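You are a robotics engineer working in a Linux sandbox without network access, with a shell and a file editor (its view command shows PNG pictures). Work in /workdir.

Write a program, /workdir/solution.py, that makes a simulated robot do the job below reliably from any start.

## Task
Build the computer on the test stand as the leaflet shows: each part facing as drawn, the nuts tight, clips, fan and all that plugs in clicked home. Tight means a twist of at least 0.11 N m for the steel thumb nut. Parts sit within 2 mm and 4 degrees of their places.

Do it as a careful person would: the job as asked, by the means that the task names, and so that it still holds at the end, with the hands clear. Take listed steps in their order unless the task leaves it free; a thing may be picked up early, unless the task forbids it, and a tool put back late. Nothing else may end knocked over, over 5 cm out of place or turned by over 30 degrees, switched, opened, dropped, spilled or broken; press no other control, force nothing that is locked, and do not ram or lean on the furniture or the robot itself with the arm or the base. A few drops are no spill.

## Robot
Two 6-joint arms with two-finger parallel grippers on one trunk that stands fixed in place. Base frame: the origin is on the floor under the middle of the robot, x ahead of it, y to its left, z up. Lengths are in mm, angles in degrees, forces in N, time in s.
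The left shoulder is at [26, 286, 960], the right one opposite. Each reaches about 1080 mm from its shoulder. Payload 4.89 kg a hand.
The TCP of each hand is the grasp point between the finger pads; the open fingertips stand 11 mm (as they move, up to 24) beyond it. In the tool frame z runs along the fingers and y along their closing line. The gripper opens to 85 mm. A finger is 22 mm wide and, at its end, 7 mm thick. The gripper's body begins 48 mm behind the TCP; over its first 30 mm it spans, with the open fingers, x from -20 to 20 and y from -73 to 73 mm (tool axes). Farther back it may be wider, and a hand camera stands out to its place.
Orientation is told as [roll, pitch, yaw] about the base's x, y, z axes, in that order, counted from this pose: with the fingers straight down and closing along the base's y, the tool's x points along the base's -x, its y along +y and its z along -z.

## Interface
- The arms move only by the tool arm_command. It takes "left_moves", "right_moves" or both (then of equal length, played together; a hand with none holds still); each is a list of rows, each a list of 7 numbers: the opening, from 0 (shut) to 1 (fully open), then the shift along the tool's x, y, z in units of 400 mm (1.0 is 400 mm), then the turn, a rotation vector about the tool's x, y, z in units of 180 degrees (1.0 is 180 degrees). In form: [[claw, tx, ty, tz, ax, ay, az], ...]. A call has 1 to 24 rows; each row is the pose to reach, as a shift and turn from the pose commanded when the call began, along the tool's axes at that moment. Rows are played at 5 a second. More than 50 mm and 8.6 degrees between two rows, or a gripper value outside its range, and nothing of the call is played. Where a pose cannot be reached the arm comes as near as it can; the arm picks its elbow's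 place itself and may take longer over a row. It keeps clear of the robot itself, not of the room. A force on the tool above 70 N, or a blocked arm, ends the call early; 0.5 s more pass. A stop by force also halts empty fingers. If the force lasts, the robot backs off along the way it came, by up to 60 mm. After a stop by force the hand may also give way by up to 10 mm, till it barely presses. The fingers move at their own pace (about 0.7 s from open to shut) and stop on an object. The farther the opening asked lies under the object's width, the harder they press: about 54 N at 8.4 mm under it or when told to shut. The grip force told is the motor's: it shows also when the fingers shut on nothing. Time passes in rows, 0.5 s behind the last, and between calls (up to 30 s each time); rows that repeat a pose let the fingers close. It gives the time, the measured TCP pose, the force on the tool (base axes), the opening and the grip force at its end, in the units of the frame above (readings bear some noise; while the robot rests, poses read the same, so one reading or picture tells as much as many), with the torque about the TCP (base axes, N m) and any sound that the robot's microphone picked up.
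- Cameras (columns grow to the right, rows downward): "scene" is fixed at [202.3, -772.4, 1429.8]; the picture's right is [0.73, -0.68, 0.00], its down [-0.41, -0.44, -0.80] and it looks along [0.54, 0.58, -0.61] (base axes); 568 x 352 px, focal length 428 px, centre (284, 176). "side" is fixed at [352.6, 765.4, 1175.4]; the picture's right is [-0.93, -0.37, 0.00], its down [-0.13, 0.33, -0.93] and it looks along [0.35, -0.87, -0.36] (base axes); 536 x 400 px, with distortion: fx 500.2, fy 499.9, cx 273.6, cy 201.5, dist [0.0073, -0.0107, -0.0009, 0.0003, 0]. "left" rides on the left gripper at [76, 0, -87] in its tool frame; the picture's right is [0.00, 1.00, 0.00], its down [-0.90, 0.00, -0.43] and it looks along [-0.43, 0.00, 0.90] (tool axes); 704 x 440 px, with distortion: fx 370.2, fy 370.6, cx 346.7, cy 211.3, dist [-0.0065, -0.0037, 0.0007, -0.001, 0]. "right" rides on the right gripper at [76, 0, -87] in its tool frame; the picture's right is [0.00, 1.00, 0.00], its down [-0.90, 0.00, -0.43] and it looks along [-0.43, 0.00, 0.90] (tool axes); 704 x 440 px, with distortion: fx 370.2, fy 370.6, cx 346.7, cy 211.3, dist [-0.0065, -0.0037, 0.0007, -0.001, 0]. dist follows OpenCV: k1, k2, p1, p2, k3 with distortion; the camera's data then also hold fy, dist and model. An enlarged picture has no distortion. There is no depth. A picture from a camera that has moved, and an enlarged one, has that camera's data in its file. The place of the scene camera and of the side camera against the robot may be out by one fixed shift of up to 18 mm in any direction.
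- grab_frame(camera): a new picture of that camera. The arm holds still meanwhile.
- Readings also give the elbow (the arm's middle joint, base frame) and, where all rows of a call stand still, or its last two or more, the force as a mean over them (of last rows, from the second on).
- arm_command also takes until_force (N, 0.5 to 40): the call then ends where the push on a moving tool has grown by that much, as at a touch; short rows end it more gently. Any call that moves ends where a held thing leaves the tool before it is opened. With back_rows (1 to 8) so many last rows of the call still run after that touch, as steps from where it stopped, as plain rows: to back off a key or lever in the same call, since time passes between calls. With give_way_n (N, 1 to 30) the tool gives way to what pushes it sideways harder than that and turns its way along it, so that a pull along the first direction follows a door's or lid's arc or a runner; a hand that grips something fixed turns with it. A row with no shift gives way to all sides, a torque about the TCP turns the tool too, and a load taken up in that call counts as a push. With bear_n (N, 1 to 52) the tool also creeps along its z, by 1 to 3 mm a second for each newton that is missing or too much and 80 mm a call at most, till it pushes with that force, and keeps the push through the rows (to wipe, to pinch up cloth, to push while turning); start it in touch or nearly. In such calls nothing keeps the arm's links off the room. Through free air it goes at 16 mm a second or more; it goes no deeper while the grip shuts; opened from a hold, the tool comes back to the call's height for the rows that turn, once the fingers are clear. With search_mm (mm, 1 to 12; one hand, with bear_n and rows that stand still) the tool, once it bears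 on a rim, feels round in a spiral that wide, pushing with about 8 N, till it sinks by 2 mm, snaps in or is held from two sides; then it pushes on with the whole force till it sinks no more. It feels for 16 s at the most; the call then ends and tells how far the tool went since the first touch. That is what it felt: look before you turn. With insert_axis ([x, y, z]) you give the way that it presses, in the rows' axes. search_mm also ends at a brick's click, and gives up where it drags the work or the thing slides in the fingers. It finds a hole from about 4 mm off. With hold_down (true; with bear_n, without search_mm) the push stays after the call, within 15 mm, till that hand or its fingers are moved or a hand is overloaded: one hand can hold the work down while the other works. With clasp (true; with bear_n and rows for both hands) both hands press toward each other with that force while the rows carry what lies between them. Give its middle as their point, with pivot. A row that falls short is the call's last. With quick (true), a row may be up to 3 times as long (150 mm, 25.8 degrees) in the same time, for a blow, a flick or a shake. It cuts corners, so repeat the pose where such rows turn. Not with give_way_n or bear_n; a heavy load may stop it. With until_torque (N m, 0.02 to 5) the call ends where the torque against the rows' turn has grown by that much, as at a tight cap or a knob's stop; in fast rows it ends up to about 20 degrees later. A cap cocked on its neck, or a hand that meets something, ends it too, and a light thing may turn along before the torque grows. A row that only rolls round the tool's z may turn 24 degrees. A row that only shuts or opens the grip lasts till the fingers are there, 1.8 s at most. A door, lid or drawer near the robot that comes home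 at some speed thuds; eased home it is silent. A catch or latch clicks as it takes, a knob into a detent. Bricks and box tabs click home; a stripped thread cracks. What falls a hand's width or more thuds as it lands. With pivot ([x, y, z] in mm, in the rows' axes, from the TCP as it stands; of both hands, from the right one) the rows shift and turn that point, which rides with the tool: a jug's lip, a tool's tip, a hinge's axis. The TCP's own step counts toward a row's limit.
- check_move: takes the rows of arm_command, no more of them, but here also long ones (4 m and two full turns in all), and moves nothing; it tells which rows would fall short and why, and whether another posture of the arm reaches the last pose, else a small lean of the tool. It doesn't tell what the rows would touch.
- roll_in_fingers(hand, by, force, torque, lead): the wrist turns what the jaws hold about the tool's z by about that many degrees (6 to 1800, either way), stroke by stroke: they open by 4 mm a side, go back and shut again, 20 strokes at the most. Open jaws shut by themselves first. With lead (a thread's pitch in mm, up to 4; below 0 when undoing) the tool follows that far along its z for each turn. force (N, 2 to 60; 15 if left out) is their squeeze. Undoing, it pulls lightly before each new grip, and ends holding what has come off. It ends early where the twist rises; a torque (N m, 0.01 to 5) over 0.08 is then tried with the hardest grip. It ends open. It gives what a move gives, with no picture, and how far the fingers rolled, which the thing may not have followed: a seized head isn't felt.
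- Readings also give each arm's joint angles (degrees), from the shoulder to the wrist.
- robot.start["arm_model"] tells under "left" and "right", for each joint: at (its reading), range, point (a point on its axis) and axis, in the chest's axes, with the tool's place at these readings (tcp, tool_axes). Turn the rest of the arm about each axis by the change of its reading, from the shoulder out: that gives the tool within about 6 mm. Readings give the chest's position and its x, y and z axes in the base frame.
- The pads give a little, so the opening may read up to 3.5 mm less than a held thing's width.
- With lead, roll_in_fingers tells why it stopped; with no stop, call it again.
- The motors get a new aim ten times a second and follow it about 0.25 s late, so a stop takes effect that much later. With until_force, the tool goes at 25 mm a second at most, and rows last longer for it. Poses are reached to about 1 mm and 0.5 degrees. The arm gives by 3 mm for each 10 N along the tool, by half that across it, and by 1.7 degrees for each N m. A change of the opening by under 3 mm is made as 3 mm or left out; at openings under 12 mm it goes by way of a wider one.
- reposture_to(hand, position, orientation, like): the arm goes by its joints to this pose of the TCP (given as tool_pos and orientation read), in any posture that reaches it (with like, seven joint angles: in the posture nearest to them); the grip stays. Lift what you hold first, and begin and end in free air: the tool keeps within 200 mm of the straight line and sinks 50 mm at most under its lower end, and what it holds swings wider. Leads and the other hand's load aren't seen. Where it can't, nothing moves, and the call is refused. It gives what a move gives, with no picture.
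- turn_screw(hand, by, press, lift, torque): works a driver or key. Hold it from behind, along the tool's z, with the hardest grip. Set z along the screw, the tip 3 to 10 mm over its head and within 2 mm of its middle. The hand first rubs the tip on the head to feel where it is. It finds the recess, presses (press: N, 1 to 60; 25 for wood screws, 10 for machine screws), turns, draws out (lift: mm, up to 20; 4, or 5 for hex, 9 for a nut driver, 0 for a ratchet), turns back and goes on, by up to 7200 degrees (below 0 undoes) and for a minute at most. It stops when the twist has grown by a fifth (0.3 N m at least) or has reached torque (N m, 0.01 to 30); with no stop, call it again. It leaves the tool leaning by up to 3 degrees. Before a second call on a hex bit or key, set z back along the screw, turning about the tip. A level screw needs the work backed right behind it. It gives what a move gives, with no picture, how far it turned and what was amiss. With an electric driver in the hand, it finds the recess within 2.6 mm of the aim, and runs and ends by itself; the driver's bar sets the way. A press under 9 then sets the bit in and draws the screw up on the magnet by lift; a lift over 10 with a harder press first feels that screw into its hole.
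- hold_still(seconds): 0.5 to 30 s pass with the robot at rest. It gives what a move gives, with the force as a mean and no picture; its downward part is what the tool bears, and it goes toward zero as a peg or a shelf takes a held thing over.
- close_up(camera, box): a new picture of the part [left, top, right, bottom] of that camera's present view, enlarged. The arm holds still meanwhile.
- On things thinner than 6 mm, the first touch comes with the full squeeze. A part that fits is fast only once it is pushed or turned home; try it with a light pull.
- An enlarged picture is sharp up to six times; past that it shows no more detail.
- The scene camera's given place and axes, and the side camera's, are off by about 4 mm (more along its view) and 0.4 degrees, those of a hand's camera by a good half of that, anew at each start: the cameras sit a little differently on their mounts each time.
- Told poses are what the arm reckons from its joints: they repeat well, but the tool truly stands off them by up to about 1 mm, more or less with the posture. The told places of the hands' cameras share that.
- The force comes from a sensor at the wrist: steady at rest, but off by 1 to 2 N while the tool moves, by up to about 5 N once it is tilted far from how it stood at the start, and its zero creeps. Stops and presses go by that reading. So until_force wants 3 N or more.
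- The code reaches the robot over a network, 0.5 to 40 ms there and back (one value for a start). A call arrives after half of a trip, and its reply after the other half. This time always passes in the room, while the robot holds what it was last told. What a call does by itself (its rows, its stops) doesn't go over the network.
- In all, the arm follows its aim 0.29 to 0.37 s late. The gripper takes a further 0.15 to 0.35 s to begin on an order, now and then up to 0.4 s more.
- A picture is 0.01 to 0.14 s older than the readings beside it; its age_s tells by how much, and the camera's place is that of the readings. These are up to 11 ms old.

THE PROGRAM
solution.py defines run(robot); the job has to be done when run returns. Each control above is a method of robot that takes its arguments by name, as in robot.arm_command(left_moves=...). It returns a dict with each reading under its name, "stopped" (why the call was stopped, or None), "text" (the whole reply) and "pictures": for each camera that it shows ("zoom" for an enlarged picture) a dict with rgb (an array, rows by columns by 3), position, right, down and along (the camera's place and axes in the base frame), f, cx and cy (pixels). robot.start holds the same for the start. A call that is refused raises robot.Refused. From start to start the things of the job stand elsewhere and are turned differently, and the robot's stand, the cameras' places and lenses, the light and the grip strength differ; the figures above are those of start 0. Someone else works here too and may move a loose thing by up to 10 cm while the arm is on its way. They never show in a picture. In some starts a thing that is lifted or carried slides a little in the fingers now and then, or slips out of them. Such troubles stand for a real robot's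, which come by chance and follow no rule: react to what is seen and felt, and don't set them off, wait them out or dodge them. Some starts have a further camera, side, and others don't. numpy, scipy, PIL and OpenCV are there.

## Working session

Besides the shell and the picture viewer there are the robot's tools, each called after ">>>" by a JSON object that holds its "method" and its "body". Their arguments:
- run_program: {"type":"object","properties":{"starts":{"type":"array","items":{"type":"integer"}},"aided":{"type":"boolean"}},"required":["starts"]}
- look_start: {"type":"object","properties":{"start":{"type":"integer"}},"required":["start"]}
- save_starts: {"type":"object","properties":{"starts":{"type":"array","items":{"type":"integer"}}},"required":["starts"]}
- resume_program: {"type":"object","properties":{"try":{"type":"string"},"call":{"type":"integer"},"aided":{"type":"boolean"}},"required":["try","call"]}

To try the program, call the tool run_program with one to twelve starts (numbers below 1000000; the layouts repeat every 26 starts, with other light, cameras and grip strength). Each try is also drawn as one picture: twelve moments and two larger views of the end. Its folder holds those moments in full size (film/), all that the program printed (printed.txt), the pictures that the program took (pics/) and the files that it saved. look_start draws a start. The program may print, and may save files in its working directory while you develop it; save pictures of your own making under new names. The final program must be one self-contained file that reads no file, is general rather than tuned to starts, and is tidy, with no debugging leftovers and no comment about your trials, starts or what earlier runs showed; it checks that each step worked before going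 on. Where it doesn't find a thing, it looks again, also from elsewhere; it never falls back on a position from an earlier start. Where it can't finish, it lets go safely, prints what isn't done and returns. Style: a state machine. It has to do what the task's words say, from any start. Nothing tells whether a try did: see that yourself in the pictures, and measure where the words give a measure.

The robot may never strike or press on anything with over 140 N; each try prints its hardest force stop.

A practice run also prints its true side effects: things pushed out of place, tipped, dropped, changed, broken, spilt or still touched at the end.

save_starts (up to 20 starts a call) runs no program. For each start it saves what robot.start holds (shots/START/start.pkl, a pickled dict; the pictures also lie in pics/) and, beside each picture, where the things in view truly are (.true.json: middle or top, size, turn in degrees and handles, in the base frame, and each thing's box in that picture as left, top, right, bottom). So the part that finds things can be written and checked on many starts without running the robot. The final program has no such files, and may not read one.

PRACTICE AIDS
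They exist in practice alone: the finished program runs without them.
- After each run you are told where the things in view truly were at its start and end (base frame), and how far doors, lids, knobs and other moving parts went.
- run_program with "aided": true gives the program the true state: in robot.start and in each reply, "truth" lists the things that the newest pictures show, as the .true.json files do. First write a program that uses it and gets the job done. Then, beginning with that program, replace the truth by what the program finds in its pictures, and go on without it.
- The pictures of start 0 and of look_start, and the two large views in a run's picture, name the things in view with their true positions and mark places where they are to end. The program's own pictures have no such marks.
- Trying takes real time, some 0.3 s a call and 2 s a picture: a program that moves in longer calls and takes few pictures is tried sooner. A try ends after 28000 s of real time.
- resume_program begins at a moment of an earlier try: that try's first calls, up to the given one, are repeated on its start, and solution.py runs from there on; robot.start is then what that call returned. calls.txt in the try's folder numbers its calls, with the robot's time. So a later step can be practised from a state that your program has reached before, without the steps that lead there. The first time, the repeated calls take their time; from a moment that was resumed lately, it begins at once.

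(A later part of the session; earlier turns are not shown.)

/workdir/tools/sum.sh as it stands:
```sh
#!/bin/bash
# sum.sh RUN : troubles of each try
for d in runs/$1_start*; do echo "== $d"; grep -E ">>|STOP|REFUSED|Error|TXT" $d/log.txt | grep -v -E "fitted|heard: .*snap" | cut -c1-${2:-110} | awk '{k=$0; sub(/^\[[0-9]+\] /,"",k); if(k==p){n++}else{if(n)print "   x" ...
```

>>> {"method": "run_program", "body": {"starts": [0,8,10,13,4,12,9,6,1,7]}}

```text
start 0: the program ran to its end; ended at 518 s after 244 calls; force stops 0; side effects: none; picture: runs/036_start0/film.png
truly, at the start (base frame, mm): mainboard middle [836.0, 263.0, 766.0], turned 94.0 degrees; processor middle [699.0, 20.0, 756.0], turned 1.0 degrees; finned cooler middle [685.0, -168.0, 758.0], turned 89.0 degrees; steel thumb nut middle [649.0, 299.0, 745.0], turned 78.0 degrees; steel thumb nut middle [627.0, -105.0, 745.0], turned 45.0 degrees; steel thumb nut middle [637.0, 115.0, 745.0], turned 32.0 degrees; steel thumb nut middle [632.0, -62.0, 745.0], turned 166.0 degrees; storage stick middle [693.0, -298.0, 745.0], turned -86.0 degrees; cooler clip middle [807.0, -142.0, 752.0], turned 101.0 degrees; cooler clip middle [638.0, 160.0, 746.0], turned 169.0 degrees; cooler fan middle [676.0, -454.0, 747.0], turned 30.0 degrees; desktop memory module middle [890.0, -453.0, 764.0], turned -90.0 degrees; desktop memory module middle [890.0, -491.0, 764.0], turned -90.0 degrees; power module middle [924.0, -538.0, 745.0], turned -109.0 degrees; network card middle [1029.0, -461.0, 744.0], turned -151.0 degrees; graphics card middle [719.0, -553.0, 748.0], turned -20.0 degrees
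truly, at the end (base frame, mm): mainboard middle [865.0, -120.0, 773.0], turned -90.0 degrees; processor middle [699.0, 20.0, 756.0], turned 1.0 degrees; finned cooler middle [685.0, -168.0, 758.0], turned 89.0 degrees; steel thumb nut middle [649.0, 299.0, 745.0], turned 78.0 degrees; steel thumb nut middle [627.0, -105.0, 745.0], turned 45.0 degrees; steel thumb nut middle [637.0, 115.0, 745.0], turned 32.0 degrees; steel thumb nut middle [632.0, -62.0, 745.0], turned 166.0 degrees; storage stick middle [693.0, -298.0, 745.0], turned -86.0 degrees; cooler clip middle [913.0, -52.0, 793.0], turned -164.0 degrees; cooler clip middle [638.0, 160.0, 746.0], turned 169.0 degrees; cooler fan middle [676.0, -454.0, 747.0], turned 30.0 degrees; desktop memory module middle [890.0, -453.0, 764.0], turned -90.0 degrees; desktop memory module middle [890.0, -491.0, 764.0], turned -90.0 degrees; power module middle [924.0, -538.0, 745.0], turned -109.0 degrees; network card middle [1029.0, -461.0, 744.0], turned -151.0 degrees; graphics card middle [719.0, -553.0, 748.0], turned -20.0 degrees
step 4 calls 244 t 518 real 461 cpu 25 mem 257

start 8: the program ran to its end; ended at 585 s after 272 calls; force stops 0; side effects: none; picture: runs/036_start8/film.png
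truly, at the start (base frame, mm): mainboard middle [873.0, 128.0, 769.0], turned -94.0 degrees; processor middle [689.0, -21.0, 756.0], turned -26.0 degrees; finned cooler middle [647.0, -134.0, 758.0], turned 146.0 degrees; steel thumb nut middle [628.0, -25.0, 745.0], turned -38.0 degrees; steel thumb nut middle [679.0, 253.0, 757.0], turned 111.0 degrees; steel thumb nut middle [802.0, -151.0, 751.0], turned 63.0 degrees; storage stick middle [685.0, -299.0, 745.0], turned 101.0 degrees; cooler clip middle [699.0, 302.0, 746.0], turned -30.0 degrees; cooler clip middle [645.0, 291.0, 746.0], turned -84.0 degrees; cooler fan middle [650.0, -443.0, 747.0], turned -92.0 degrees; desktop memory module middle [890.0, -453.0, 764.0], turned -90.0 degrees; desktop memory module middle [890.0, -491.0, 764.0], turned -90.0 degrees; power module middle [662.0, -526.0, 745.0], turned 170.0 degrees; network card middle [906.0, -141.0, 750.0], turned 158.0 degrees; graphics card middle [941.0, -352.0, 777.0], turned -90.0 degrees; diagnostic card middle [655.0, -380.0, 744.0], turned 174.0 degrees
truly, at the end (base frame, mm): mainboard middle [864.0, -119.0, 773.0], turned -90.0 degrees; processor middle [912.0, -97.0, 767.0], turned -90.0 degrees; finned cooler middle [647.0, -134.0, 758.0], turned 146.0 degrees; steel thumb nut middle [672.0, 87.0, 757.0], turned 154.0 degrees; steel thumb nut middle [628.0, -25.0, 745.0], turned -38.0 degrees; steel thumb nut middle [679.0, 253.0, 757.0], turned 111.0 degrees; steel thumb nut middle [712.0, -86.0, 745.0], turned 114.0 degrees; storage stick middle [685.0, -299.0, 745.0], turned 101.0 degrees; cooler clip middle [699.0, 302.0, 746.0], turned -30.0 degrees; cooler clip middle [645.0, 291.0, 746.0], turned -84.0 degrees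; cooler fan middle [650.0, -443.0, 747.0], turned -92.0 degrees; desktop memory module middle [890.0, -453.0, 764.0], turned -90.0 degrees; desktop memory module middle [890.0, -491.0, 764.0], turned -90.0 degrees; power module middle [662.0, -526.0, 745.0], turned 170.0 degrees; network card middle [699.0, 171.0, 756.0], turned 126.0 degrees; graphics card middle [941.0, -352.0, 777.0], turned -90.0 degrees
step 4 calls 272 t 585 real 515 cpu 39 mem 241

start 10: the program ran to its end; ended at 763 s after 375 calls; force stops 0; side effects: none; picture: runs/036_start10/film.png
truly, at the start (base frame, mm): mainboard middle [932.0, 245.0, 767.0], turned 99.0 degrees; processor middle [669.0, 18.0, 756.0], turned -9.0 degrees; finned cooler middle [685.0, -98.0, 758.0], turned -79.0 degrees; steel thumb nut middle [690.0, 288.0, 745.0], turned -56.0 degrees; steel thumb nut middle [637.0, 169.0, 745.0], turned -90.0 degrees; steel thumb nut middle [725.0, 12.0, 745.0], turned 100.0 degrees; steel thumb nut middle [626.0, 132.0, 745.0], turned -32.0 degrees; storage stick middle [663.0, -394.0, 745.0], turned -113.0 degrees; cooler clip middle [645.0, 308.0, 746.0], turned -107.0 degrees; cooler clip middle [837.0, -100.0, 752.0], turned 77.0 degrees; cooler fan middle [674.0, -246.0, 747.0], turned -94.0 degrees; desktop memory module middle [890.0, -453.0, 764.0], turned -90.0 degrees; desktop memory module middle [890.0, -491.0, 764.0], turned -90.0 degrees; power module middle [784.0, -559.0, 745.0], turned -108.0 degrees; network card middle [857.0, -213.0, 750.0], turned 134.0 degrees; graphics card middle [712.0, -523.0, 749.0], turned -89.0 degrees
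truly, at the end (base frame, mm): mainboard middle [866.0, -119.0, 773.0], turned -90.0 degrees; processor middle [913.0, -97.0, 767.0], turned -90.0 degrees; finned cooler middle [690.0, -153.0, 758.0], turned -73.0 degrees; steel thumb nut middle [690.0, 288.0, 745.0], turned -56.0 degrees; steel thumb nut middle [637.0, 169.0, 745.0], turned -90.0 degrees; steel thumb nut middle [725.0, 12.0, 745.0], turned 100.0 degrees; steel thumb nut middle [626.0, 132.0, 745.0], turned -32.0 degrees; storage stick middle [663.0, -394.0, 745.0], turned -113.0 degrees; cooler clip middle [645.0, 308.0, 746.0], turned -107.0 degrees; cooler clip middle [736.0, 87.0, 759.0], turned -60.0 degrees; cooler fan middle [674.0, -246.0, 747.0], turned -94.0 degrees; desktop memory module middle [890.0, -453.0, 764.0], turned -90.0 degrees; desktop memory module middle [890.0, -491.0, 764.0], turned -90.0 degrees; power module middle [784.0, -559.0, 745.0], turned -108.0 degrees; network card middle [711.0, 160.0, 755.0], turned 36.0 degrees; graphics card middle [712.0, -523.0, 749.0], turned -89.0 degrees
step 4 calls 375 t 762 real 675 cpu 39 mem 282

start 13: the program ran to its end; ended at 604 s after 286 calls; force stops 0; side effects: none; picture: runs/036_start13/film.png
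truly, at the start (base frame, mm): mainboard middle [876.0, 173.0, 769.0], turned -92.0 degrees; processor middle [665.0, 5.0, 756.0], turned -16.0 degrees; finned cooler middle [712.0, -105.0, 758.0], turned -87.0 degrees; steel thumb nut middle [751.0, 310.0, 745.0], turned -119.0 degrees; steel thumb nut middle [640.0, 131.0, 745.0], turned 46.0 degrees; steel thumb nut middle [702.0, 195.0, 757.0], turned 1.0 degrees; steel thumb nut middle [655.0, -204.0, 745.0], turned -21.0 degrees; storage stick middle [667.0, -317.0, 745.0], turned -110.0 degrees; cooler clip middle [781.0, 18.0, 750.0], turned 110.0 degrees; cooler clip middle [753.0, -17.0, 750.0], turned -155.0 degrees; cooler fan middle [711.0, -204.0, 747.0], turned -7.0 degrees; desktop memory module middle [890.0, -453.0, 764.0], turned -90.0 degrees; desktop memory module middle [890.0, -491.0, 764.0], turned -90.0 degrees; power module middle [680.0, -466.0, 745.0], turned 166.0 degrees; network card middle [918.0, -254.0, 747.0], turned 176.0 degrees; graphics card middle [697.0, -355.0, 750.0], turned 52.0 degrees
truly, at the end (base frame, mm): mainboard middle [865.0, -121.0, 773.0], turned -90.0 degrees; processor middle [665.0, 5.0, 756.0], turned -16.0 degrees; finned cooler middle [712.0, -105.0, 758.0], turned -87.0 degrees; steel thumb nut middle [751.0, 310.0, 745.0], turned -119.0 degrees; steel thumb nut middle [640.0, 131.0, 745.0], turned 46.0 degrees; steel thumb nut middle [702.0, 195.0, 757.0], turned 1.0 degrees; steel thumb nut middle [655.0, -204.0, 745.0], turned -21.0 degrees; storage stick middle [863.0, -81.0, 767.0], turned -90.0 degrees; cooler clip middle [645.0, -60.0, 746.0], turned -120.0 degrees; cooler clip middle [645.0, -147.0, 747.0], turned 120.0 degrees; cooler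 fan middle [711.0, -204.0, 747.0], turned -7.0 degrees; desktop memory module middle [890.0, -453.0, 764.0], turned -90.0 degrees; desktop memory module middle [890.0, -491.0, 764.0], turned -90.0 degrees; power module middle [680.0, -466.0, 745.0], turned 166.0 degrees; network card middle [874.0, -320.0, 758.0], turned -60.0 degrees; graphics card middle [799.0, -378.0, 762.0], turned -120.0 degrees
step 4 calls 286 t 604 real 512 cpu 28 mem 241

start 4: the program ran to its end; ended at 558 s after 253 calls; force stops 0; side effects: none; picture: runs/036_start4/film.png
truly, at the start (base frame, mm): mainboard middle [885.0, 155.0, 769.0], turned -90.0 degrees; processor middle [698.0, 21.0, 756.0], turned 27.0 degrees; finned cooler middle [654.0, -88.0, 758.0], turned -142.0 degrees; steel thumb nut middle [638.0, 159.0, 745.0], turned 152.0 degrees; steel thumb nut middle [764.0, 236.0, 745.0], turned -63.0 degrees; steel thumb nut middle [872.0, -115.0, 751.0], turned 176.0 degrees; steel thumb nut middle [833.0, -88.0, 751.0], turned -49.0 degrees; storage stick middle [700.0, -337.0, 745.0], turned -78.0 degrees; cooler clip middle [635.0, 279.0, 746.0], turned -36.0 degrees; cooler clip middle [707.0, 288.0, 746.0], turned -140.0 degrees; cooler fan middle [684.0, -194.0, 747.0], turned -79.0 degrees; desktop memory module middle [890.0, -453.0, 764.0], turned -90.0 degrees; desktop memory module middle [890.0, -491.0, 764.0], turned -90.0 degrees; power module middle [949.0, -259.0, 748.0], turned -90.0 degrees; network card middle [700.0, -571.0, 744.0], turned -44.0 degrees; graphics card middle [1039.0, -420.0, 748.0], turned 87.0 degrees
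truly, at the end (base frame, mm): mainboard middle [865.0, -121.0, 773.0], turned -90.0 degrees; processor middle [698.0, 21.0, 756.0], turned 27.0 degrees; finned cooler middle [654.0, -88.0, 758.0], turned -142.0 degrees; steel thumb nut middle [638.0, 159.0, 745.0], turned 152.0 degrees; steel thumb nut middle [764.0, 236.0, 745.0], turned -63.0 degrees; steel thumb nut middle [739.0, 86.0, 757.0], turned -65.0 degrees; steel thumb nut middle [638.0, -12.0, 745.0], turned 156.0 degrees; storage stick middle [700.0, -337.0, 745.0], turned -78.0 degrees; cooler clip middle [635.0, 279.0, 746.0], turned -36.0 degrees; cooler clip middle [707.0, 288.0, 746.0], turned -140.0 degrees; cooler fan middle [684.0, -194.0, 747.0], turned -79.0 degrees; desktop memory module middle [887.0, -461.0, 764.0], turned -92.0 degrees; desktop memory module middle [886.0, -499.0, 764.0], turned -92.0 degrees; power module middle [976.0, -272.0, 745.0], turned -93.0 degrees; network card middle [700.0, -571.0, 744.0], turned -44.0 degrees; graphics card middle [1039.0, -420.0, 748.0], turned 87.0 degrees
step 1 calls 253 t 558 real 482 cpu 50 mem 237

start 12: the program ran to its end; ended at 1398 s after 680 calls; force stops 0; side effects: none; picture: runs/036_start12/film.png
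truly, at the start (base frame, mm): mainboard middle [871.0, 164.0, 769.0], turned -96.0 degrees; processor middle [716.0, 13.0, 756.0], turned 0.0 degrees; finned cooler middle [680.0, -88.0, 758.0], turned -101.0 degrees; steel thumb nut middle [612.0, 211.0, 745.0], turned -51.0 degrees; steel thumb nut middle [898.0, -21.0, 751.0], turned -100.0 degrees; steel thumb nut middle [802.0, -38.0, 751.0], turned 44.0 degrees; steel thumb nut middle [833.0, -181.0, 751.0], turned -152.0 degrees; storage stick middle [661.0, -357.0, 745.0], turned 108.0 degrees; cooler clip middle [727.0, 297.0, 746.0], turned 160.0 degrees; cooler clip middle [952.0, -52.0, 752.0], turned -129.0 degrees; cooler fan middle [681.0, -209.0, 747.0], turned -161.0 degrees; desktop memory module middle [890.0, -453.0, 764.0], turned -90.0 degrees; desktop memory module middle [890.0, -491.0, 764.0], turned -90.0 degrees; power module middle [1041.0, -412.0, 745.0], turned -102.0 degrees; network card middle [850.0, -108.0, 750.0], turned 131.0 degrees; graphics card middle [858.0, -576.0, 748.0], turned 58.0 degrees
truly, at the end (base frame, mm): mainboard middle [864.0, -120.0, 773.0], turned -90.0 degrees; processor middle [716.0, 13.0, 756.0], turned 0.0 degrees; finned cooler middle [680.0, -88.0, 758.0], turned -101.0 degrees; steel thumb nut middle [612.0, 211.0, 745.0], turned -51.0 degrees; steel thumb nut middle [782.0, -17.0, 768.0], turned -130.0 degrees; steel thumb nut middle [673.0, 144.0, 757.0], turned -169.0 degrees; steel thumb nut middle [672.0, 86.0, 757.0], turned -112.0 degrees; storage stick middle [661.0, -357.0, 745.0], turned 108.0 degrees; cooler clip middle [727.0, 297.0, 746.0], turned 160.0 degrees; cooler clip middle [720.0, 96.0, 759.0], turned -148.0 degrees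; cooler fan middle [681.0, -209.0, 747.0], turned -161.0 degrees; desktop memory module middle [890.0, -453.0, 764.0], turned -90.0 degrees; desktop memory module middle [890.0, -491.0, 764.0], turned -90.0 degrees; power module middle [869.0, -220.0, 780.0], turned -90.0 degrees; network card middle [699.0, 219.0, 756.0], turned 66.0 degrees; graphics card middle [858.0, -576.0, 748.0], turned 58.0 degrees
step 2 calls 680 t 1398 real 1270 cpu 58 mem 327

start 9: the program ran to its end; ended at 771 s after 357 calls; force stops 0; side effects: none; picture: runs/036_start9/film.png
truly, at the start (base frame, mm): mainboard middle [440.0, 827.0, 765.0], turned 134.0 degrees; processor middle [488.0, 511.0, 756.0], turned 52.0 degrees; finned cooler middle [547.0, 425.0, 758.0], turned 174.0 degrees; steel thumb nut middle [276.0, 696.0, 745.0], turned 158.0 degrees; steel thumb nut middle [320.0, 729.0, 745.0], turned -138.0 degrees; steel thumb nut middle [460.0, 586.0, 757.0], turned -157.0 degrees; steel thumb nut middle [367.0, 576.0, 757.0], turned 112.0 degrees; storage stick middle [1088.0, 266.0, 745.0], turned -73.0 degrees; cooler clip middle [626.0, 656.0, 746.0], turned -142.0 degrees; cooler clip middle [584.0, 597.0, 751.0], turned -180.0 degrees; cooler fan middle [629.0, 271.0, 747.0], turned -51.0 degrees; desktop memory module middle [929.0, 306.0, 764.0], turned -41.0 degrees; desktop memory module middle [957.0, 281.0, 764.0], turned -41.0 degrees; power module middle [1109.0, 358.0, 745.0], turned 68.0 degrees; network card middle [746.0, 532.0, 750.0], turned -71.0 degrees; graphics card middle [705.0, 367.0, 758.0], turned -161.0 degrees
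truly, at the end (base frame, mm): mainboard middle [696.0, 526.0, 773.0], turned -45.0 degrees; processor middle [488.0, 511.0, 756.0], turned 52.0 degrees; finned cooler middle [547.0, 425.0, 758.0], turned 174.0 degrees; steel thumb nut middle [276.0, 696.0, 745.0], turned 158.0 degrees; steel thumb nut middle [320.0, 729.0, 745.0], turned -138.0 degrees; steel thumb nut middle [460.0, 586.0, 757.0], turned -157.0 degrees; steel thumb nut middle [367.0, 576.0, 757.0], turned 112.0 degrees; storage stick middle [667.0, 552.0, 767.0], turned -45.0 degrees; cooler clip middle [626.0, 656.0, 746.0], turned -142.0 degrees; cooler clip middle [582.0, 330.0, 747.0], turned 134.0 degrees; cooler fan middle [629.0, 271.0, 747.0], turned -51.0 degrees; desktop memory module middle [929.0, 306.0, 764.0], turned -41.0 degrees; desktop memory module middle [957.0, 281.0, 764.0], turned -41.0 degrees; power module middle [771.0, 458.0, 780.0], turned -45.0 degrees; network card middle [853.0, 87.0, 744.0], turned -9.0 degrees; graphics card middle [636.0, 501.0, 790.0], turned -45.0 degrees
step 5 calls 357 t 771 real 679 cpu 35 mem 244

start 6: the program ran to its end; ended at 495 s after 241 calls; force stops 0; side effects: none; picture: runs/036_start6/film.png
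truly, at the start (base frame, mm): mainboard middle [924.0, 251.0, 768.0], turned -74.0 degrees; processor middle [701.0, 3.0, 756.0], turned -9.0 degrees; finned cooler middle [691.0, -134.0, 758.0], turned -170.0 degrees; steel thumb nut middle [831.0, -18.0, 751.0], turned 100.0 degrees; steel thumb nut middle [959.0, 45.0, 745.0], turned 83.0 degrees; steel thumb nut middle [887.0, -31.0, 751.0], turned 22.0 degrees; steel thumb nut middle [815.0, -174.0, 751.0], turned 101.0 degrees; storage stick middle [679.0, -358.0, 745.0], turned 30.0 degrees; cooler clip middle [639.0, -42.0, 746.0], turned 177.0 degrees; cooler clip middle [703.0, 295.0, 746.0], turned -34.0 degrees; cooler fan middle [685.0, -228.0, 747.0], turned -98.0 degrees; desktop memory module middle [890.0, -453.0, 764.0], turned -90.0 degrees; desktop memory module middle [890.0, -491.0, 764.0], turned -90.0 degrees; power module middle [1073.0, -397.0, 745.0], turned 164.0 degrees; network card middle [706.0, -454.0, 749.0], turned -56.0 degrees; graphics card middle [729.0, -548.0, 748.0], turned 172.0 degrees
truly, at the end (base frame, mm): mainboard middle [864.0, -119.0, 773.0], turned -90.0 degrees; processor middle [701.0, 3.0, 756.0], turned -9.0 degrees; finned cooler middle [691.0, -134.0, 758.0], turned -170.0 degrees; steel thumb nut middle [697.0, -56.0, 745.0], turned 126.0 degrees; steel thumb nut middle [959.0, 45.0, 745.0], turned 83.0 degrees; steel thumb nut middle [738.0, 86.0, 757.0], turned -157.0 degrees; steel thumb nut middle [637.0, 18.0, 745.0], turned 134.0 degrees; storage stick middle [679.0, -358.0, 745.0], turned 30.0 degrees; cooler clip middle [639.0, -42.0, 746.0], turned 177.0 degrees; cooler clip middle [703.0, 295.0, 746.0], turned -34.0 degrees; cooler fan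 middle [685.0, -228.0, 747.0], turned -98.0 degrees; desktop memory module middle [890.0, -453.0, 764.0], turned -90.0 degrees; desktop memory module middle [890.0, -491.0, 764.0], turned -90.0 degrees; power module middle [1083.0, -371.0, 745.0], turned 170.0 degrees; network card middle [706.0, -454.0, 749.0], turned -56.0 degrees; graphics card middle [729.0, -548.0, 748.0], turned 172.0 degrees
step 1 calls 241 t 495 real 410 cpu 29 mem 230

start 1: the program ran to its end; ended at 621 s after 283 calls; force stops 0; side effects: none; picture: runs/036_start1/film.png
truly, at the start (base frame, mm): mainboard middle [866.0, 203.0, 769.0], turned -90.0 degrees; processor middle [711.0, 21.0, 756.0], turned 15.0 degrees; finned cooler middle [680.0, -163.0, 758.0], turned -180.0 degrees; steel thumb nut middle [663.0, 156.0, 757.0], turned 120.0 degrees; steel thumb nut middle [657.0, 288.0, 745.0], turned -19.0 degrees; steel thumb nut middle [744.0, 115.0, 757.0], turned 90.0 degrees; steel thumb nut middle [880.0, -108.0, 751.0], turned -22.0 degrees; storage stick middle [648.0, -66.0, 745.0], turned -102.0 degrees; cooler clip middle [778.0, 56.0, 746.0], turned -116.0 degrees; cooler clip middle [837.0, -191.0, 752.0], turned -97.0 degrees; cooler fan middle [672.0, -414.0, 747.0], turned -155.0 degrees; desktop memory module middle [890.0, -453.0, 764.0], turned -90.0 degrees; desktop memory module middle [890.0, -491.0, 764.0], turned -90.0 degrees; power module middle [706.0, -329.0, 745.0], turned 37.0 degrees; network card middle [934.0, -174.0, 750.0], turned -171.0 degrees; graphics card middle [725.0, -271.0, 757.0], turned -2.0 degrees
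truly, at the end (base frame, mm): mainboard middle [864.0, -121.0, 773.0], turned -90.0 degrees; processor middle [711.0, 21.0, 756.0], turned 15.0 degrees; finned cooler middle [680.0, -163.0, 758.0], turned -180.0 degrees; steel thumb nut middle [663.0, 156.0, 757.0], turned 120.0 degrees; steel thumb nut middle [657.0, 288.0, 745.0], turned -19.0 degrees; steel thumb nut middle [744.0, 115.0, 757.0], turned 90.0 degrees; steel thumb nut middle [637.0, 19.0, 745.0], turned -82.0 degrees; storage stick middle [648.0, -66.0, 745.0], turned -102.0 degrees; cooler clip middle [778.0, 56.0, 746.0], turned -116.0 degrees; cooler clip middle [699.0, -86.0, 747.0], turned 150.0 degrees; cooler fan middle [672.0, -414.0, 747.0], turned -155.0 degrees; desktop memory module middle [890.0, -453.0, 764.0], turned -90.0 degrees; desktop memory module middle [890.0, -491.0, 764.0], turned -90.0 degrees; power module middle [706.0, -329.0, 745.0], turned 37.0 degrees; network card middle [665.0, -258.0, 744.0], turned 95.0 degrees; graphics card middle [804.0, -95.0, 790.0], turned -90.0 degrees
step 4 calls 283 t 621 real 563 cpu 37 mem 234

start 7: the program ran to its end; ended at 763 s after 340 calls; force stops 0; side effects: none; picture: runs/036_start7/film.png
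truly, at the start (base frame, mm): mainboard middle [975.0, 203.0, 769.0], turned 116.0 degrees; processor middle [762.0, -52.0, 756.0], turned -16.0 degrees; finned cooler middle [728.0, -181.0, 758.0], turned 175.0 degrees; steel thumb nut middle [784.0, 48.0, 757.0], turned -102.0 degrees; steel thumb nut middle [674.0, 276.0, 745.0], turned 125.0 degrees; steel thumb nut middle [867.0, -8.0, 745.0], turned -94.0 degrees; steel thumb nut middle [788.0, 88.0, 757.0], turned -54.0 degrees; storage stick middle [709.0, -437.0, 745.0], turned 177.0 degrees; cooler clip middle [695.0, 99.0, 746.0], turned 87.0 degrees; cooler clip middle [772.0, 278.0, 746.0], turned 117.0 degrees; cooler fan middle [722.0, -329.0, 747.0], turned 14.0 degrees; desktop memory module middle [940.0, -503.0, 764.0], turned -90.0 degrees; desktop memory module middle [940.0, -541.0, 764.0], turned -90.0 degrees; power module middle [833.0, -603.0, 745.0], turned 125.0 degrees; network card middle [911.0, -188.0, 750.0], turned -114.0 degrees; graphics card middle [917.0, -104.0, 754.0], turned -176.0 degrees
truly, at the end (base frame, mm): mainboard middle [915.0, -169.0, 773.0], turned -90.0 degrees; processor middle [964.0, -146.0, 767.0], turned -90.0 degrees; finned cooler middle [964.0, -147.0, 788.0], turned 90.0 degrees; steel thumb nut middle [784.0, 48.0, 757.0], turned -102.0 degrees; steel thumb nut middle [674.0, 276.0, 745.0], turned 125.0 degrees; steel thumb nut middle [867.0, -8.0, 745.0], turned -94.0 degrees; steel thumb nut middle [788.0, 88.0, 757.0], turned -54.0 degrees; storage stick middle [709.0, -437.0, 745.0], turned 177.0 degrees; cooler clip middle [963.0, -101.0, 793.0], turned 129.0 degrees; cooler clip middle [772.0, 278.0, 746.0], turned 117.0 degrees; cooler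 fan middle [964.0, -147.0, 809.0], turned 0.0 degrees; desktop memory module middle [940.0, -503.0, 764.0], turned -90.0 degrees; desktop memory module middle [940.0, -541.0, 764.0], turned -90.0 degrees; power module middle [833.0, -603.0, 745.0], turned 125.0 degrees; network card middle [762.0, 159.0, 755.0], turned 36.0 degrees; graphics card middle [943.0, -390.0, 762.0], turned -180.0 degrees
step 5 calls 340 t 763 real 667 cpu 49 mem 324
```

```bash
cd /workdir && ls && bash tools/sum.sh 036 2>&1 | head -150
```

```text
cfg.py
exp
old
pics
runs
shots
solution.py
src
start0
tools
v
== runs/036_start0
[181] >> pick: the coin cell is no longer where it was
== runs/036_start1
[255] >> pick: the coin cell is no longer where it was
== runs/036_start10
[204]      seek [-0.1 -1.7  1.5] [-0.3 -0.1 -0.1] F [-0.4 -0.6  1.5] STOPPED
[208]      seek [1.5 1.  1.8] [-0.3  0.1 -0.2] F [-0.8 -1.2  1.3] STOPPED
[212]      seek [ 0.9 -1.2  1.6] [-0.3  0.4 -0.3] F [ 0.1 -1.6  1.3] STOPPED
[214]      seek [-1.3  1.8  1.7] [-0.2 -0.3  0.2] F [-0.9 -1.   0.8] STOPPED
[216]      seek [1.8 1.6 1.8] [-0.1  0.2  0. ] F [-0.8 -0.4  1.1] STOPPED
[219] >> insert: the processor stands 1.5 mm over its seat
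[237]      seek [ 2.3 -0.2  2.1] [ 0.   0.2 -0.2] F [ 0.3 -0.7  0.1] STOPPED
[239]      seek [-2.1 -0.1  2.6] [-0.  -0.3 -0.2] F [0.5 0.3 0.6] STOPPED
[241]      seek [ 2.2 -1.4  2.1] [-0.2  0.4 -0.1] F [ 0.4 -0.5  1.6] STOPPED
[243]      seek [-0.9  0.7  1.9] [-0.2 -0.1 -0.1] F [ 0.2 -1.3  0.7] STOPPED
[245]      seek [1.7 0.8 1.7] [-0.5 -0.  -0.2] F [ 0.3 -1.9  0.9] STOPPED
[248] >> insert: the processor stands 2.1 mm over its seat
[291] >> pick: the fingers met something on their way
   x2
[346] >> pick: the coin cell is no longer where it was
== runs/036_start12
[208] >> pick: the power module is no longer where it was
[374] >> check: the thumb nut is not in its seat
[386] STOP stopped in row 6 (right hand): the held thing left the tool; the commanded pose is now the measured
[386] >> pick: the right arm was stopped: stopped in row 6 (right hand): the held thing left the tool; the com
[408] >> pick: the fingers did not shut on the part as planned
[451] >> insert: the thumb nut stands 8.5 mm over its seat
[480] >> insert: the thumb nut stands 8.3 mm over its seat
[509] >> insert: the thumb nut stands 8.2 mm over its seat
   x2
[579]      seek [3.  1.7 8.9] [-0.4  0.2  0.1] F [1.1 0.4 0.3] STOPPED
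[582] >> insert: the thumb nut stands 8.7 mm over its seat
[613] >> insert: the thumb nut stands 7.7 mm over its seat
[642] >> insert: the thumb nut stands 7.9 mm over its seat
[671] >> insert: the thumb nut stands 8.3 mm over its seat
[678] >> not done: thumb nut, processor, cooler, cooler clip, cooler clip
== runs/036_start13
== runs/036_start4
[143] STOP stopped in row 1 (right hand): the held thing left the tool; the commanded pose is now the measured
[143] >> pick: the right arm was stopped: stopped in row 1 (right hand): the held thing left the tool; the com
[154] STOP stopped in row 1 (right hand): the held thing left the tool; the commanded pose is now the measured
[154] >> pick: the right arm was stopped: stopped in row 1 (right hand): the held thing left the tool; the com
[160] >> locate: no hand gets at the power module
[166] >> pick: the beeper is no longer where it was
[227] >> locate: no hand gets at the power module
   x7
[251] >> not done: power module, graphics card, coin cell
== runs/036_start6
[186] STOP stopped in row 4 (right hand): the held thing left the tool; the commanded pose is now the measured
[186] >> pick: the right arm was stopped: stopped in row 4 (right hand): the held thing left the tool; the com
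[202] >> pick: the fingers did not shut on the part as planned
   x2
[223] >> locate: no hand gets at the power module
   x5
[239] >> not done: power module, thumb nut, beeper
== runs/036_start7
== runs/036_start8
== runs/036_start9
```

```bash
cd /workdir && wc -l src/* && cat cfg.py && cat tools/lg tools/sum.sh
```

```text
   136 src/a_geom.py
    76 src/b_kin.py
   134 src/c_solid.py
   234 src/d_models.py
   298 src/e_fit.py
    85 src/f_clear.py
   217 src/g_kinds.py
   210 src/h_detect.py
   263 src/i_scene.py
   182 src/j_arm.py
   105 src/k_travel.py
    31 src/l_calib.py
   321 src/m_plan.py
   162 src/n_crew.py
   294 src/o_hands.py
   252 src/p_job.py
  3000 total
stop_step=99
steps={0:[0,17,18,8],8:[0,17,18,5],10:[0,5,17,18],13:[0,17,18,6],4:[0,13,15,18],12:[0,13,1,5,7,8,9],9:[0,6,13,15,17],6:[0,13,1,17],1:[0,15,17,18],7:[0,5,7,8,10]}
#!/bin/bash
awk -v a=$2 -v b=$3 '{n=substr($1,2)+0; if(n>=a&&n<=b)print}' /workdir/runs/$1/log.txt | grep -v "RECOVER\|CARRY\|  settle\|stops so far" | cut -c1-${4:-150}
#!/bin/bash
# sum.sh RUN : troubles of each try
for d in runs/$1_start*; do echo "== $d"; grep -E ">>|STOP|REFUSED|Error|TXT" $d/log.txt | grep -v -E "fitted|heard: .*snap" | cut -c1-${2:-110} | awk '{k=$0; sub(/^\[[0-9]+\] /,"",k); if(k==p){n++}else{if(n)print "   x" n+1; print; n=0}; p=k} END{if(n)print "   x" n+1}'; done
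```

```bash
cd /workdir && ls -la --time-style=full-iso runs | tail -14; ls -la --time-style=full-iso runs/036_start12 | head -20; cat src/p_job.py
```

```text
drwxr-xr-x  6 agent agent 4096 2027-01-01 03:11:03.145976871 +0000 032_start0
drwxr-xr-x  6 agent agent 4096 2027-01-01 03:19:27.733995313 +0000 033_start0
drwxr-xr-x  6 agent agent 4096 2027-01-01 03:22:45.234002531 +0000 034_start0
drwxr-xr-x  6 agent agent 4096 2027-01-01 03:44:22.266049937 +0000 035_start0
drwxr-xr-x  6 agent agent 4096 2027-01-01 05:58:16.382343577 +0000 036_start0
drwxr-xr-x  6 agent agent 4096 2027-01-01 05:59:47.230346898 +0000 036_start1
drwxr-xr-x  6 agent agent 4096 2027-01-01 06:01:26.610350530 +0000 036_start10
drwxr-xr-x  6 agent agent 4096 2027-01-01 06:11:43.214373066 +0000 036_start12
drwxr-xr-x  6 agent agent 4096 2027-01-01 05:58:44.394344601 +0000 036_start13
drwxr-xr-x  6 agent agent 4096 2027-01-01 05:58:26.454343945 +0000 036_start4
drwxr-xr-x  6 agent agent 4096 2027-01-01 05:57:25.322341711 +0000 036_start6
drwxr-xr-x  6 agent agent 4096 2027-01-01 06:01:20.366350302 +0000 036_start7
drwxr-xr-x  6 agent agent 4096 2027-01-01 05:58:57.890345094 +0000 036_start8
drwxr-xr-x  6 agent agent 4096 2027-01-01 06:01:32.154350733 +0000 036_start9
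total 60508
drwxr-xr-x  6 agent agent     4096 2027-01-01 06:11:43.214373066 +0000 .
drwxr-xr-x 86 agent agent     4096 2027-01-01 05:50:17.906326089 +0000 ..
-rw-r--r--  1 agent agent    16006 1970-01-01 00:00:00.000000000 +0000 calls.txt
drwxr-xr-x  2 agent agent     4096 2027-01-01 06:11:13.402371977 +0000 ck
drwxr-xr-x  2 agent agent     4096 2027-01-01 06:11:43.074373061 +0000 film
-rw-r--r--  1 agent agent  1601148 1970-01-01 00:00:00.000000000 +0000 film.png
-rw-r--r--  1 agent agent    27217 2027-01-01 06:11:13.406245674 +0000 log.txt
drwxr-xr-x  2 agent agent     4096 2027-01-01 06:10:23.394370149 +0000 o
drwxr-xr-x  2 agent agent    12288 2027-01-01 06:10:19.337105937 +0000 pics
-rw-r--r--  1 agent agent       49 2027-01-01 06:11:16.834372102 +0000 printed.txt
-rw-r--r--  1 agent agent 56988682 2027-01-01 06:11:16.832924080 +0000 replies.pkl
-rw-r--r--  1 agent agent   165165 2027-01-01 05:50:06.054043174 +0000 solution.py
-rw-r--r--  1 agent agent  3106875 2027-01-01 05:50:06.887813954 +0000 start.pkl


# ----------------------------------------------------------------------------
# The job, as a state machine.
# ----------------------------------------------------------------------------

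MOST_SETBACKS = 12
MOST_INSERTIONS = 4

# Ever wider searches of the whole bench: the views' tilt and turn, and the shift of their places.
SEARCHES = [(22, 60, 50), (22, -60, -50), (38, 0, 75)]


class State(enum.Enum):
    CALIBRATE = enum.auto()
    SURVEY = enum.auto()
    CHOOSE = enum.auto()
    SEARCH = enum.auto()
    LOCATE = enum.auto()
    PICK = enum.auto()
    CARRY = enum.auto()
    PASS_OVER = enum.auto()
    PUT_DOWN = enum.auto()
    INSERT = enum.auto()
    PRESS = enum.auto()
    TIGHTEN = enum.auto()
    CHECK = enum.auto()
    RECOVER = enum.auto()
    FINISH = enum.auto()
    DONE = enum.auto()


class Job:
    """Goes through the leaflet's steps.  Each state is the method of its name and gives the next state."""

    def __init__(self, robot):
        self.robot = robot
        self.arms = [Arm(robot, "left"), Arm(robot, "right")]
        self.crew = self.scene = None
        self.step = 0
        self.thing = self.way = self.hint = None
        self.aside = self.clicked = False
        self.setbacks = self.searches = self.insertions = self.presses = 0

    def run(self, state=State.CALIBRATE):
        while state is not State.DONE:
            try:
                state = getattr(self, state.name.lower())()
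            except (Trouble, self.robot.Refused) as trouble:
                print(f"{state.name.lower()}: {trouble}")
                self.setbacks += 1
                state = State.DONE if state is State.FINISH else State.FINISH if self.setbacks > MOST_SETBACKS else State.RECOVER

    @property
    def kind(self):
        return STEPS[self.step][0]

    @property
    def base(self):
        """What the present step's part goes onto."""
        return self.scene.stand if self.kind is BOARD else self.scene.of_kind(BOARD)[0]

    @property
    def seat(self):
        return self.base.pose @ STEPS[self.step][1]

    def _lose(self, thing, place):
        """Forget a thing that is not where it was thought to be, and look for it round a place."""
        self.scene.things.remove(thing)
        if thing.score < SURE:
            self.scene.false_sightings.append((thing.kind, thing.centre))
        self.thing, self.hint = None, place
        return State.SEARCH

    def _unseat(self):
        """Take the part that failed in its seat for a loose thing again."""
        self.thing.seat, self.thing.exact, self.presses = None, False, 0
        raise Trouble(f"the {self.kind.name} is not in its seat")

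    def calibrate(self):
        stand = look_for_stand(self.arms, vec(-40, -5, 30) + 12 * (self.setbacks % 3 - 1) * bool(self.setbacks))
        if stand is None:
            raise Trouble("the test stand is not in sight")
        self.scene = Scene(stand)
        crew = Crew(self.arms, self.scene)
        crew.calibrate_cameras()
        self.crew = crew
        return State.SURVEY

    def survey(self):
        middle = self.scene.stand.pose[:3, 3] + 10 * EZ
        sights = self.crew.survey(0, 0, 0) + self.crew.sweep([middle], 30, 0, 255)
        self.scene.discover(sights, [BOARD] + FIXTURES + PARTS[1:])
        self.scene.discover(sights, PARTS, True)
        self.scene.find_pedestal(sights)
        return State.CHOOSE

    def choose(self):
        """Pick the thing to deal with: all parts have to be known, and the seat free, before the mainboard covers the stand."""
        if self.step == len(STEPS) or self.setbacks > MOST_SETBACKS:
            return State.FINISH
        loose = [thing for thing in self.scene.things if thing.loose]
        wanted = PARTS if self.kind is BOARD and self.searches < 2 else [self.kind]
        parts = [thing for thing in loose if thing.kind is self.kind]
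        doubtful = [thing for thing in loose if thing.score < SURE and thing.kind in wanted]
        if doubtful:
            self.thing = doubtful[0]
            return State.CHOOSE if self.crew.locate(self.thing) else self._lose(self.thing, self.thing.centre)
        if not parts or (wanted is PARTS and any(self.scene.missing(kind) for kind in PARTS)):
            return State.SEARCH
        part = min(parts, key=lambda thing: length(thing.centre - self.seat[:3, 3]) + 200 * (len(thing.failed_grasps) + thing.stuck))
        low, high = self.kind.shape.low - 14, self.kind.shape.high + 14
        floor = self.base.pose[2, 3] - self.seat[2, 3]
        room = Boxes.at([((low[0], high[0]), (low[1], high[1]), (floor + 1, high[2] + 40))], self.seat)
        self.thing = (self.scene.loose_in(room, part) + [part])[0]
        self.aside = self.thing is not part
        return State.LOCATE

    def search(self):
        """Look for missing things: round the last hint, else over the whole bench from ever new sides."""
        if self.hint is not None:
            place, self.hint = self.hint * (1, 1, 0) + (self.scene.level + 6) * EZ, None
            sights = self.crew.sweep([place], 18, 70, 290) + self.crew.sweep([place], 18, -70, 290)
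        elif self.searches < len(SEARCHES):
            sights = self.crew.survey(*SEARCHES[self.searches])
            self.searches += 1
            self.scene.false_sightings.clear()
        else:
            print(f"no {self.kind.name} was found")
            return State.FINISH
        self.scene.discover(sights, FIXTURES + PARTS, True)
        return State.CHOOSE

    def locate(self):
        """Find the chosen thing exactly, and a way to take it up; what lies on it or too near goes aside first."""
        thing, planner = self.thing, self.crew.planner
        if not self.crew.locate(thing):
            self.setbacks += thing.score >= SURE
            return self._lose(thing, thing.centre)
        cover = self.scene.lying_on(thing)
        if not cover:
            self.way = (None if self.aside else planner.way_to_seat(thing, self.seat)) or planner.way_aside(thing)
            if self.way:
                return State.PICK
            thing.stuck = True
        self.setbacks += 1
        self.thing, self.aside = cover or self.scene.nearest_loose(thing), True
        if not self.thing or self.setbacks > MOST_SETBACKS:
            raise Trouble(f"no hand gets at the {thing.kind.name}")
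        return State.LOCATE

    def pick(self):
        self.crew.pick(self.way)
        self.insertions = 0
        return State.CARRY

    def carry(self):
        """Decide where the held thing goes: into its seat, to the other hand, or down on the bench."""
        arm, planner = self.crew.holder, self.crew.planner
        if self.aside or self.insertions >= MOST_INSERTIONS:
            self.way = planner.way_down(arm, arm.grasp, self.thing.pose, None if self.aside else self.seat)
        else:
            self.way = planner.way_on(arm, self.seat)
        if not self.way:
            raise Trouble(f"there is no free spot for the {self.thing.kind.name}")
        return State.INSERT if self.way.seats else State.PUT_DOWN if self.way.arm is arm else State.PASS_OVER

    def pass_over(self):
        self.insertions += 1
        self.crew.pass_over(self.way)
        self.insertions -= 1
        return State.CARRY

    def put_down(self):
        self.crew.put_down(self.way)
        self.setbacks += not self.aside
        self.scene.unstick()
        return State.CHOOSE

    def insert(self):
        self.insertions += 1
        self.hint = self.thing.centre if self.kind is BOARD else None
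        self.clicked = self.crew.insert(self.way, self.base)
        self.thing.pose = self.thing.seat = self.seat
        return State.TIGHTEN if self.kind is NUT else State.CHECK

    def press(self):
        self.presses += 1
        self.clicked = self.crew.press(self.thing, self.base)
        self.way = None
        return State.CHECK

    def tighten(self):
        self.presses += 1
        self.way = self.crew.tighten(self.thing, self.base)
        self.clicked = True
        return State.CHECK

    def check(self):
        """See that the part sits in its seat, from where the hand is and, in doubt, from two sides."""
        needs_click = (self.kind.clicks or self.kind is NUT) and not self.clicked
        for arm in (self.way.arm, None) if self.way else (None,):
            sideways, height, turn = self.crew.seat_error(self.thing, self.base, arm)
            home = sideways < 1.6 and height < (2.5 if self.clicked and self.kind.clicks else 1.2) and turn < 3
            if home:
                break
        if home and (not needs_click or (self.presses >= 2 and height < 0.5 and self.kind is not NUT)):
            print(f"{self.kind.name} fitted")
            self.step += 1
            self.thing = None
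            self.setbacks = self.searches = self.presses = 0
            self.scene.unstick()
            return State.CHOOSE if self.hint is None else State.SEARCH
        if sideways < 2.5 and turn < 10 and height < self.kind.entry and self.presses < 3:
            return State.TIGHTEN if self.kind is NUT else State.PRESS
        return self._unseat()

    def recover(self):
        """Get the hands clear and find out what they hold."""
        if not self.crew:
            return State.CALIBRATE
        for arm in sorted(self.arms, key=lambda arm: bool(arm.grasp)):
            arm.aim = arm.pose
            if arm.grasp:
                arm.draw_back(EZ, 10 + arm.grasp.thing.kind.entry)
            elif arm.asked < FULL_OPENING:
                arm.let_go(min(max(arm.asked, arm.opening + 6), FULL_OPENING))
        arm = self.crew.holder
        if arm and self.crew.still_holds(arm):
            return State.CARRY
        if arm:
            place, arm.grasp = apply(arm.held_pose, self.thing.kind.shape.centre), None
            return self._lose(self.thing, place)
        if self.thing and self.thing.seat is not None:
            self.way, self.clicked = None, self.clicked and self.kind is not NUT
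            return State.CHECK
        return State.CHOOSE if len(self.scene.things) > 2 else State.SURVEY

    def finish(self):
        """Lay down what is still held, take the hands clear and tell what is not done."""
        if self.step < len(STEPS):
            print("not done: " + ", ".join(kind.name for kind, _ in STEPS[self.step:]))
        arm = self.crew and self.crew.holder
        if arm:
            self.crew.lay_off(arm)
        for arm in self.arms if self.crew else ():
            self.crew.park(arm)
        return State.DONE


def run(robot):
    Job(robot).run()
```

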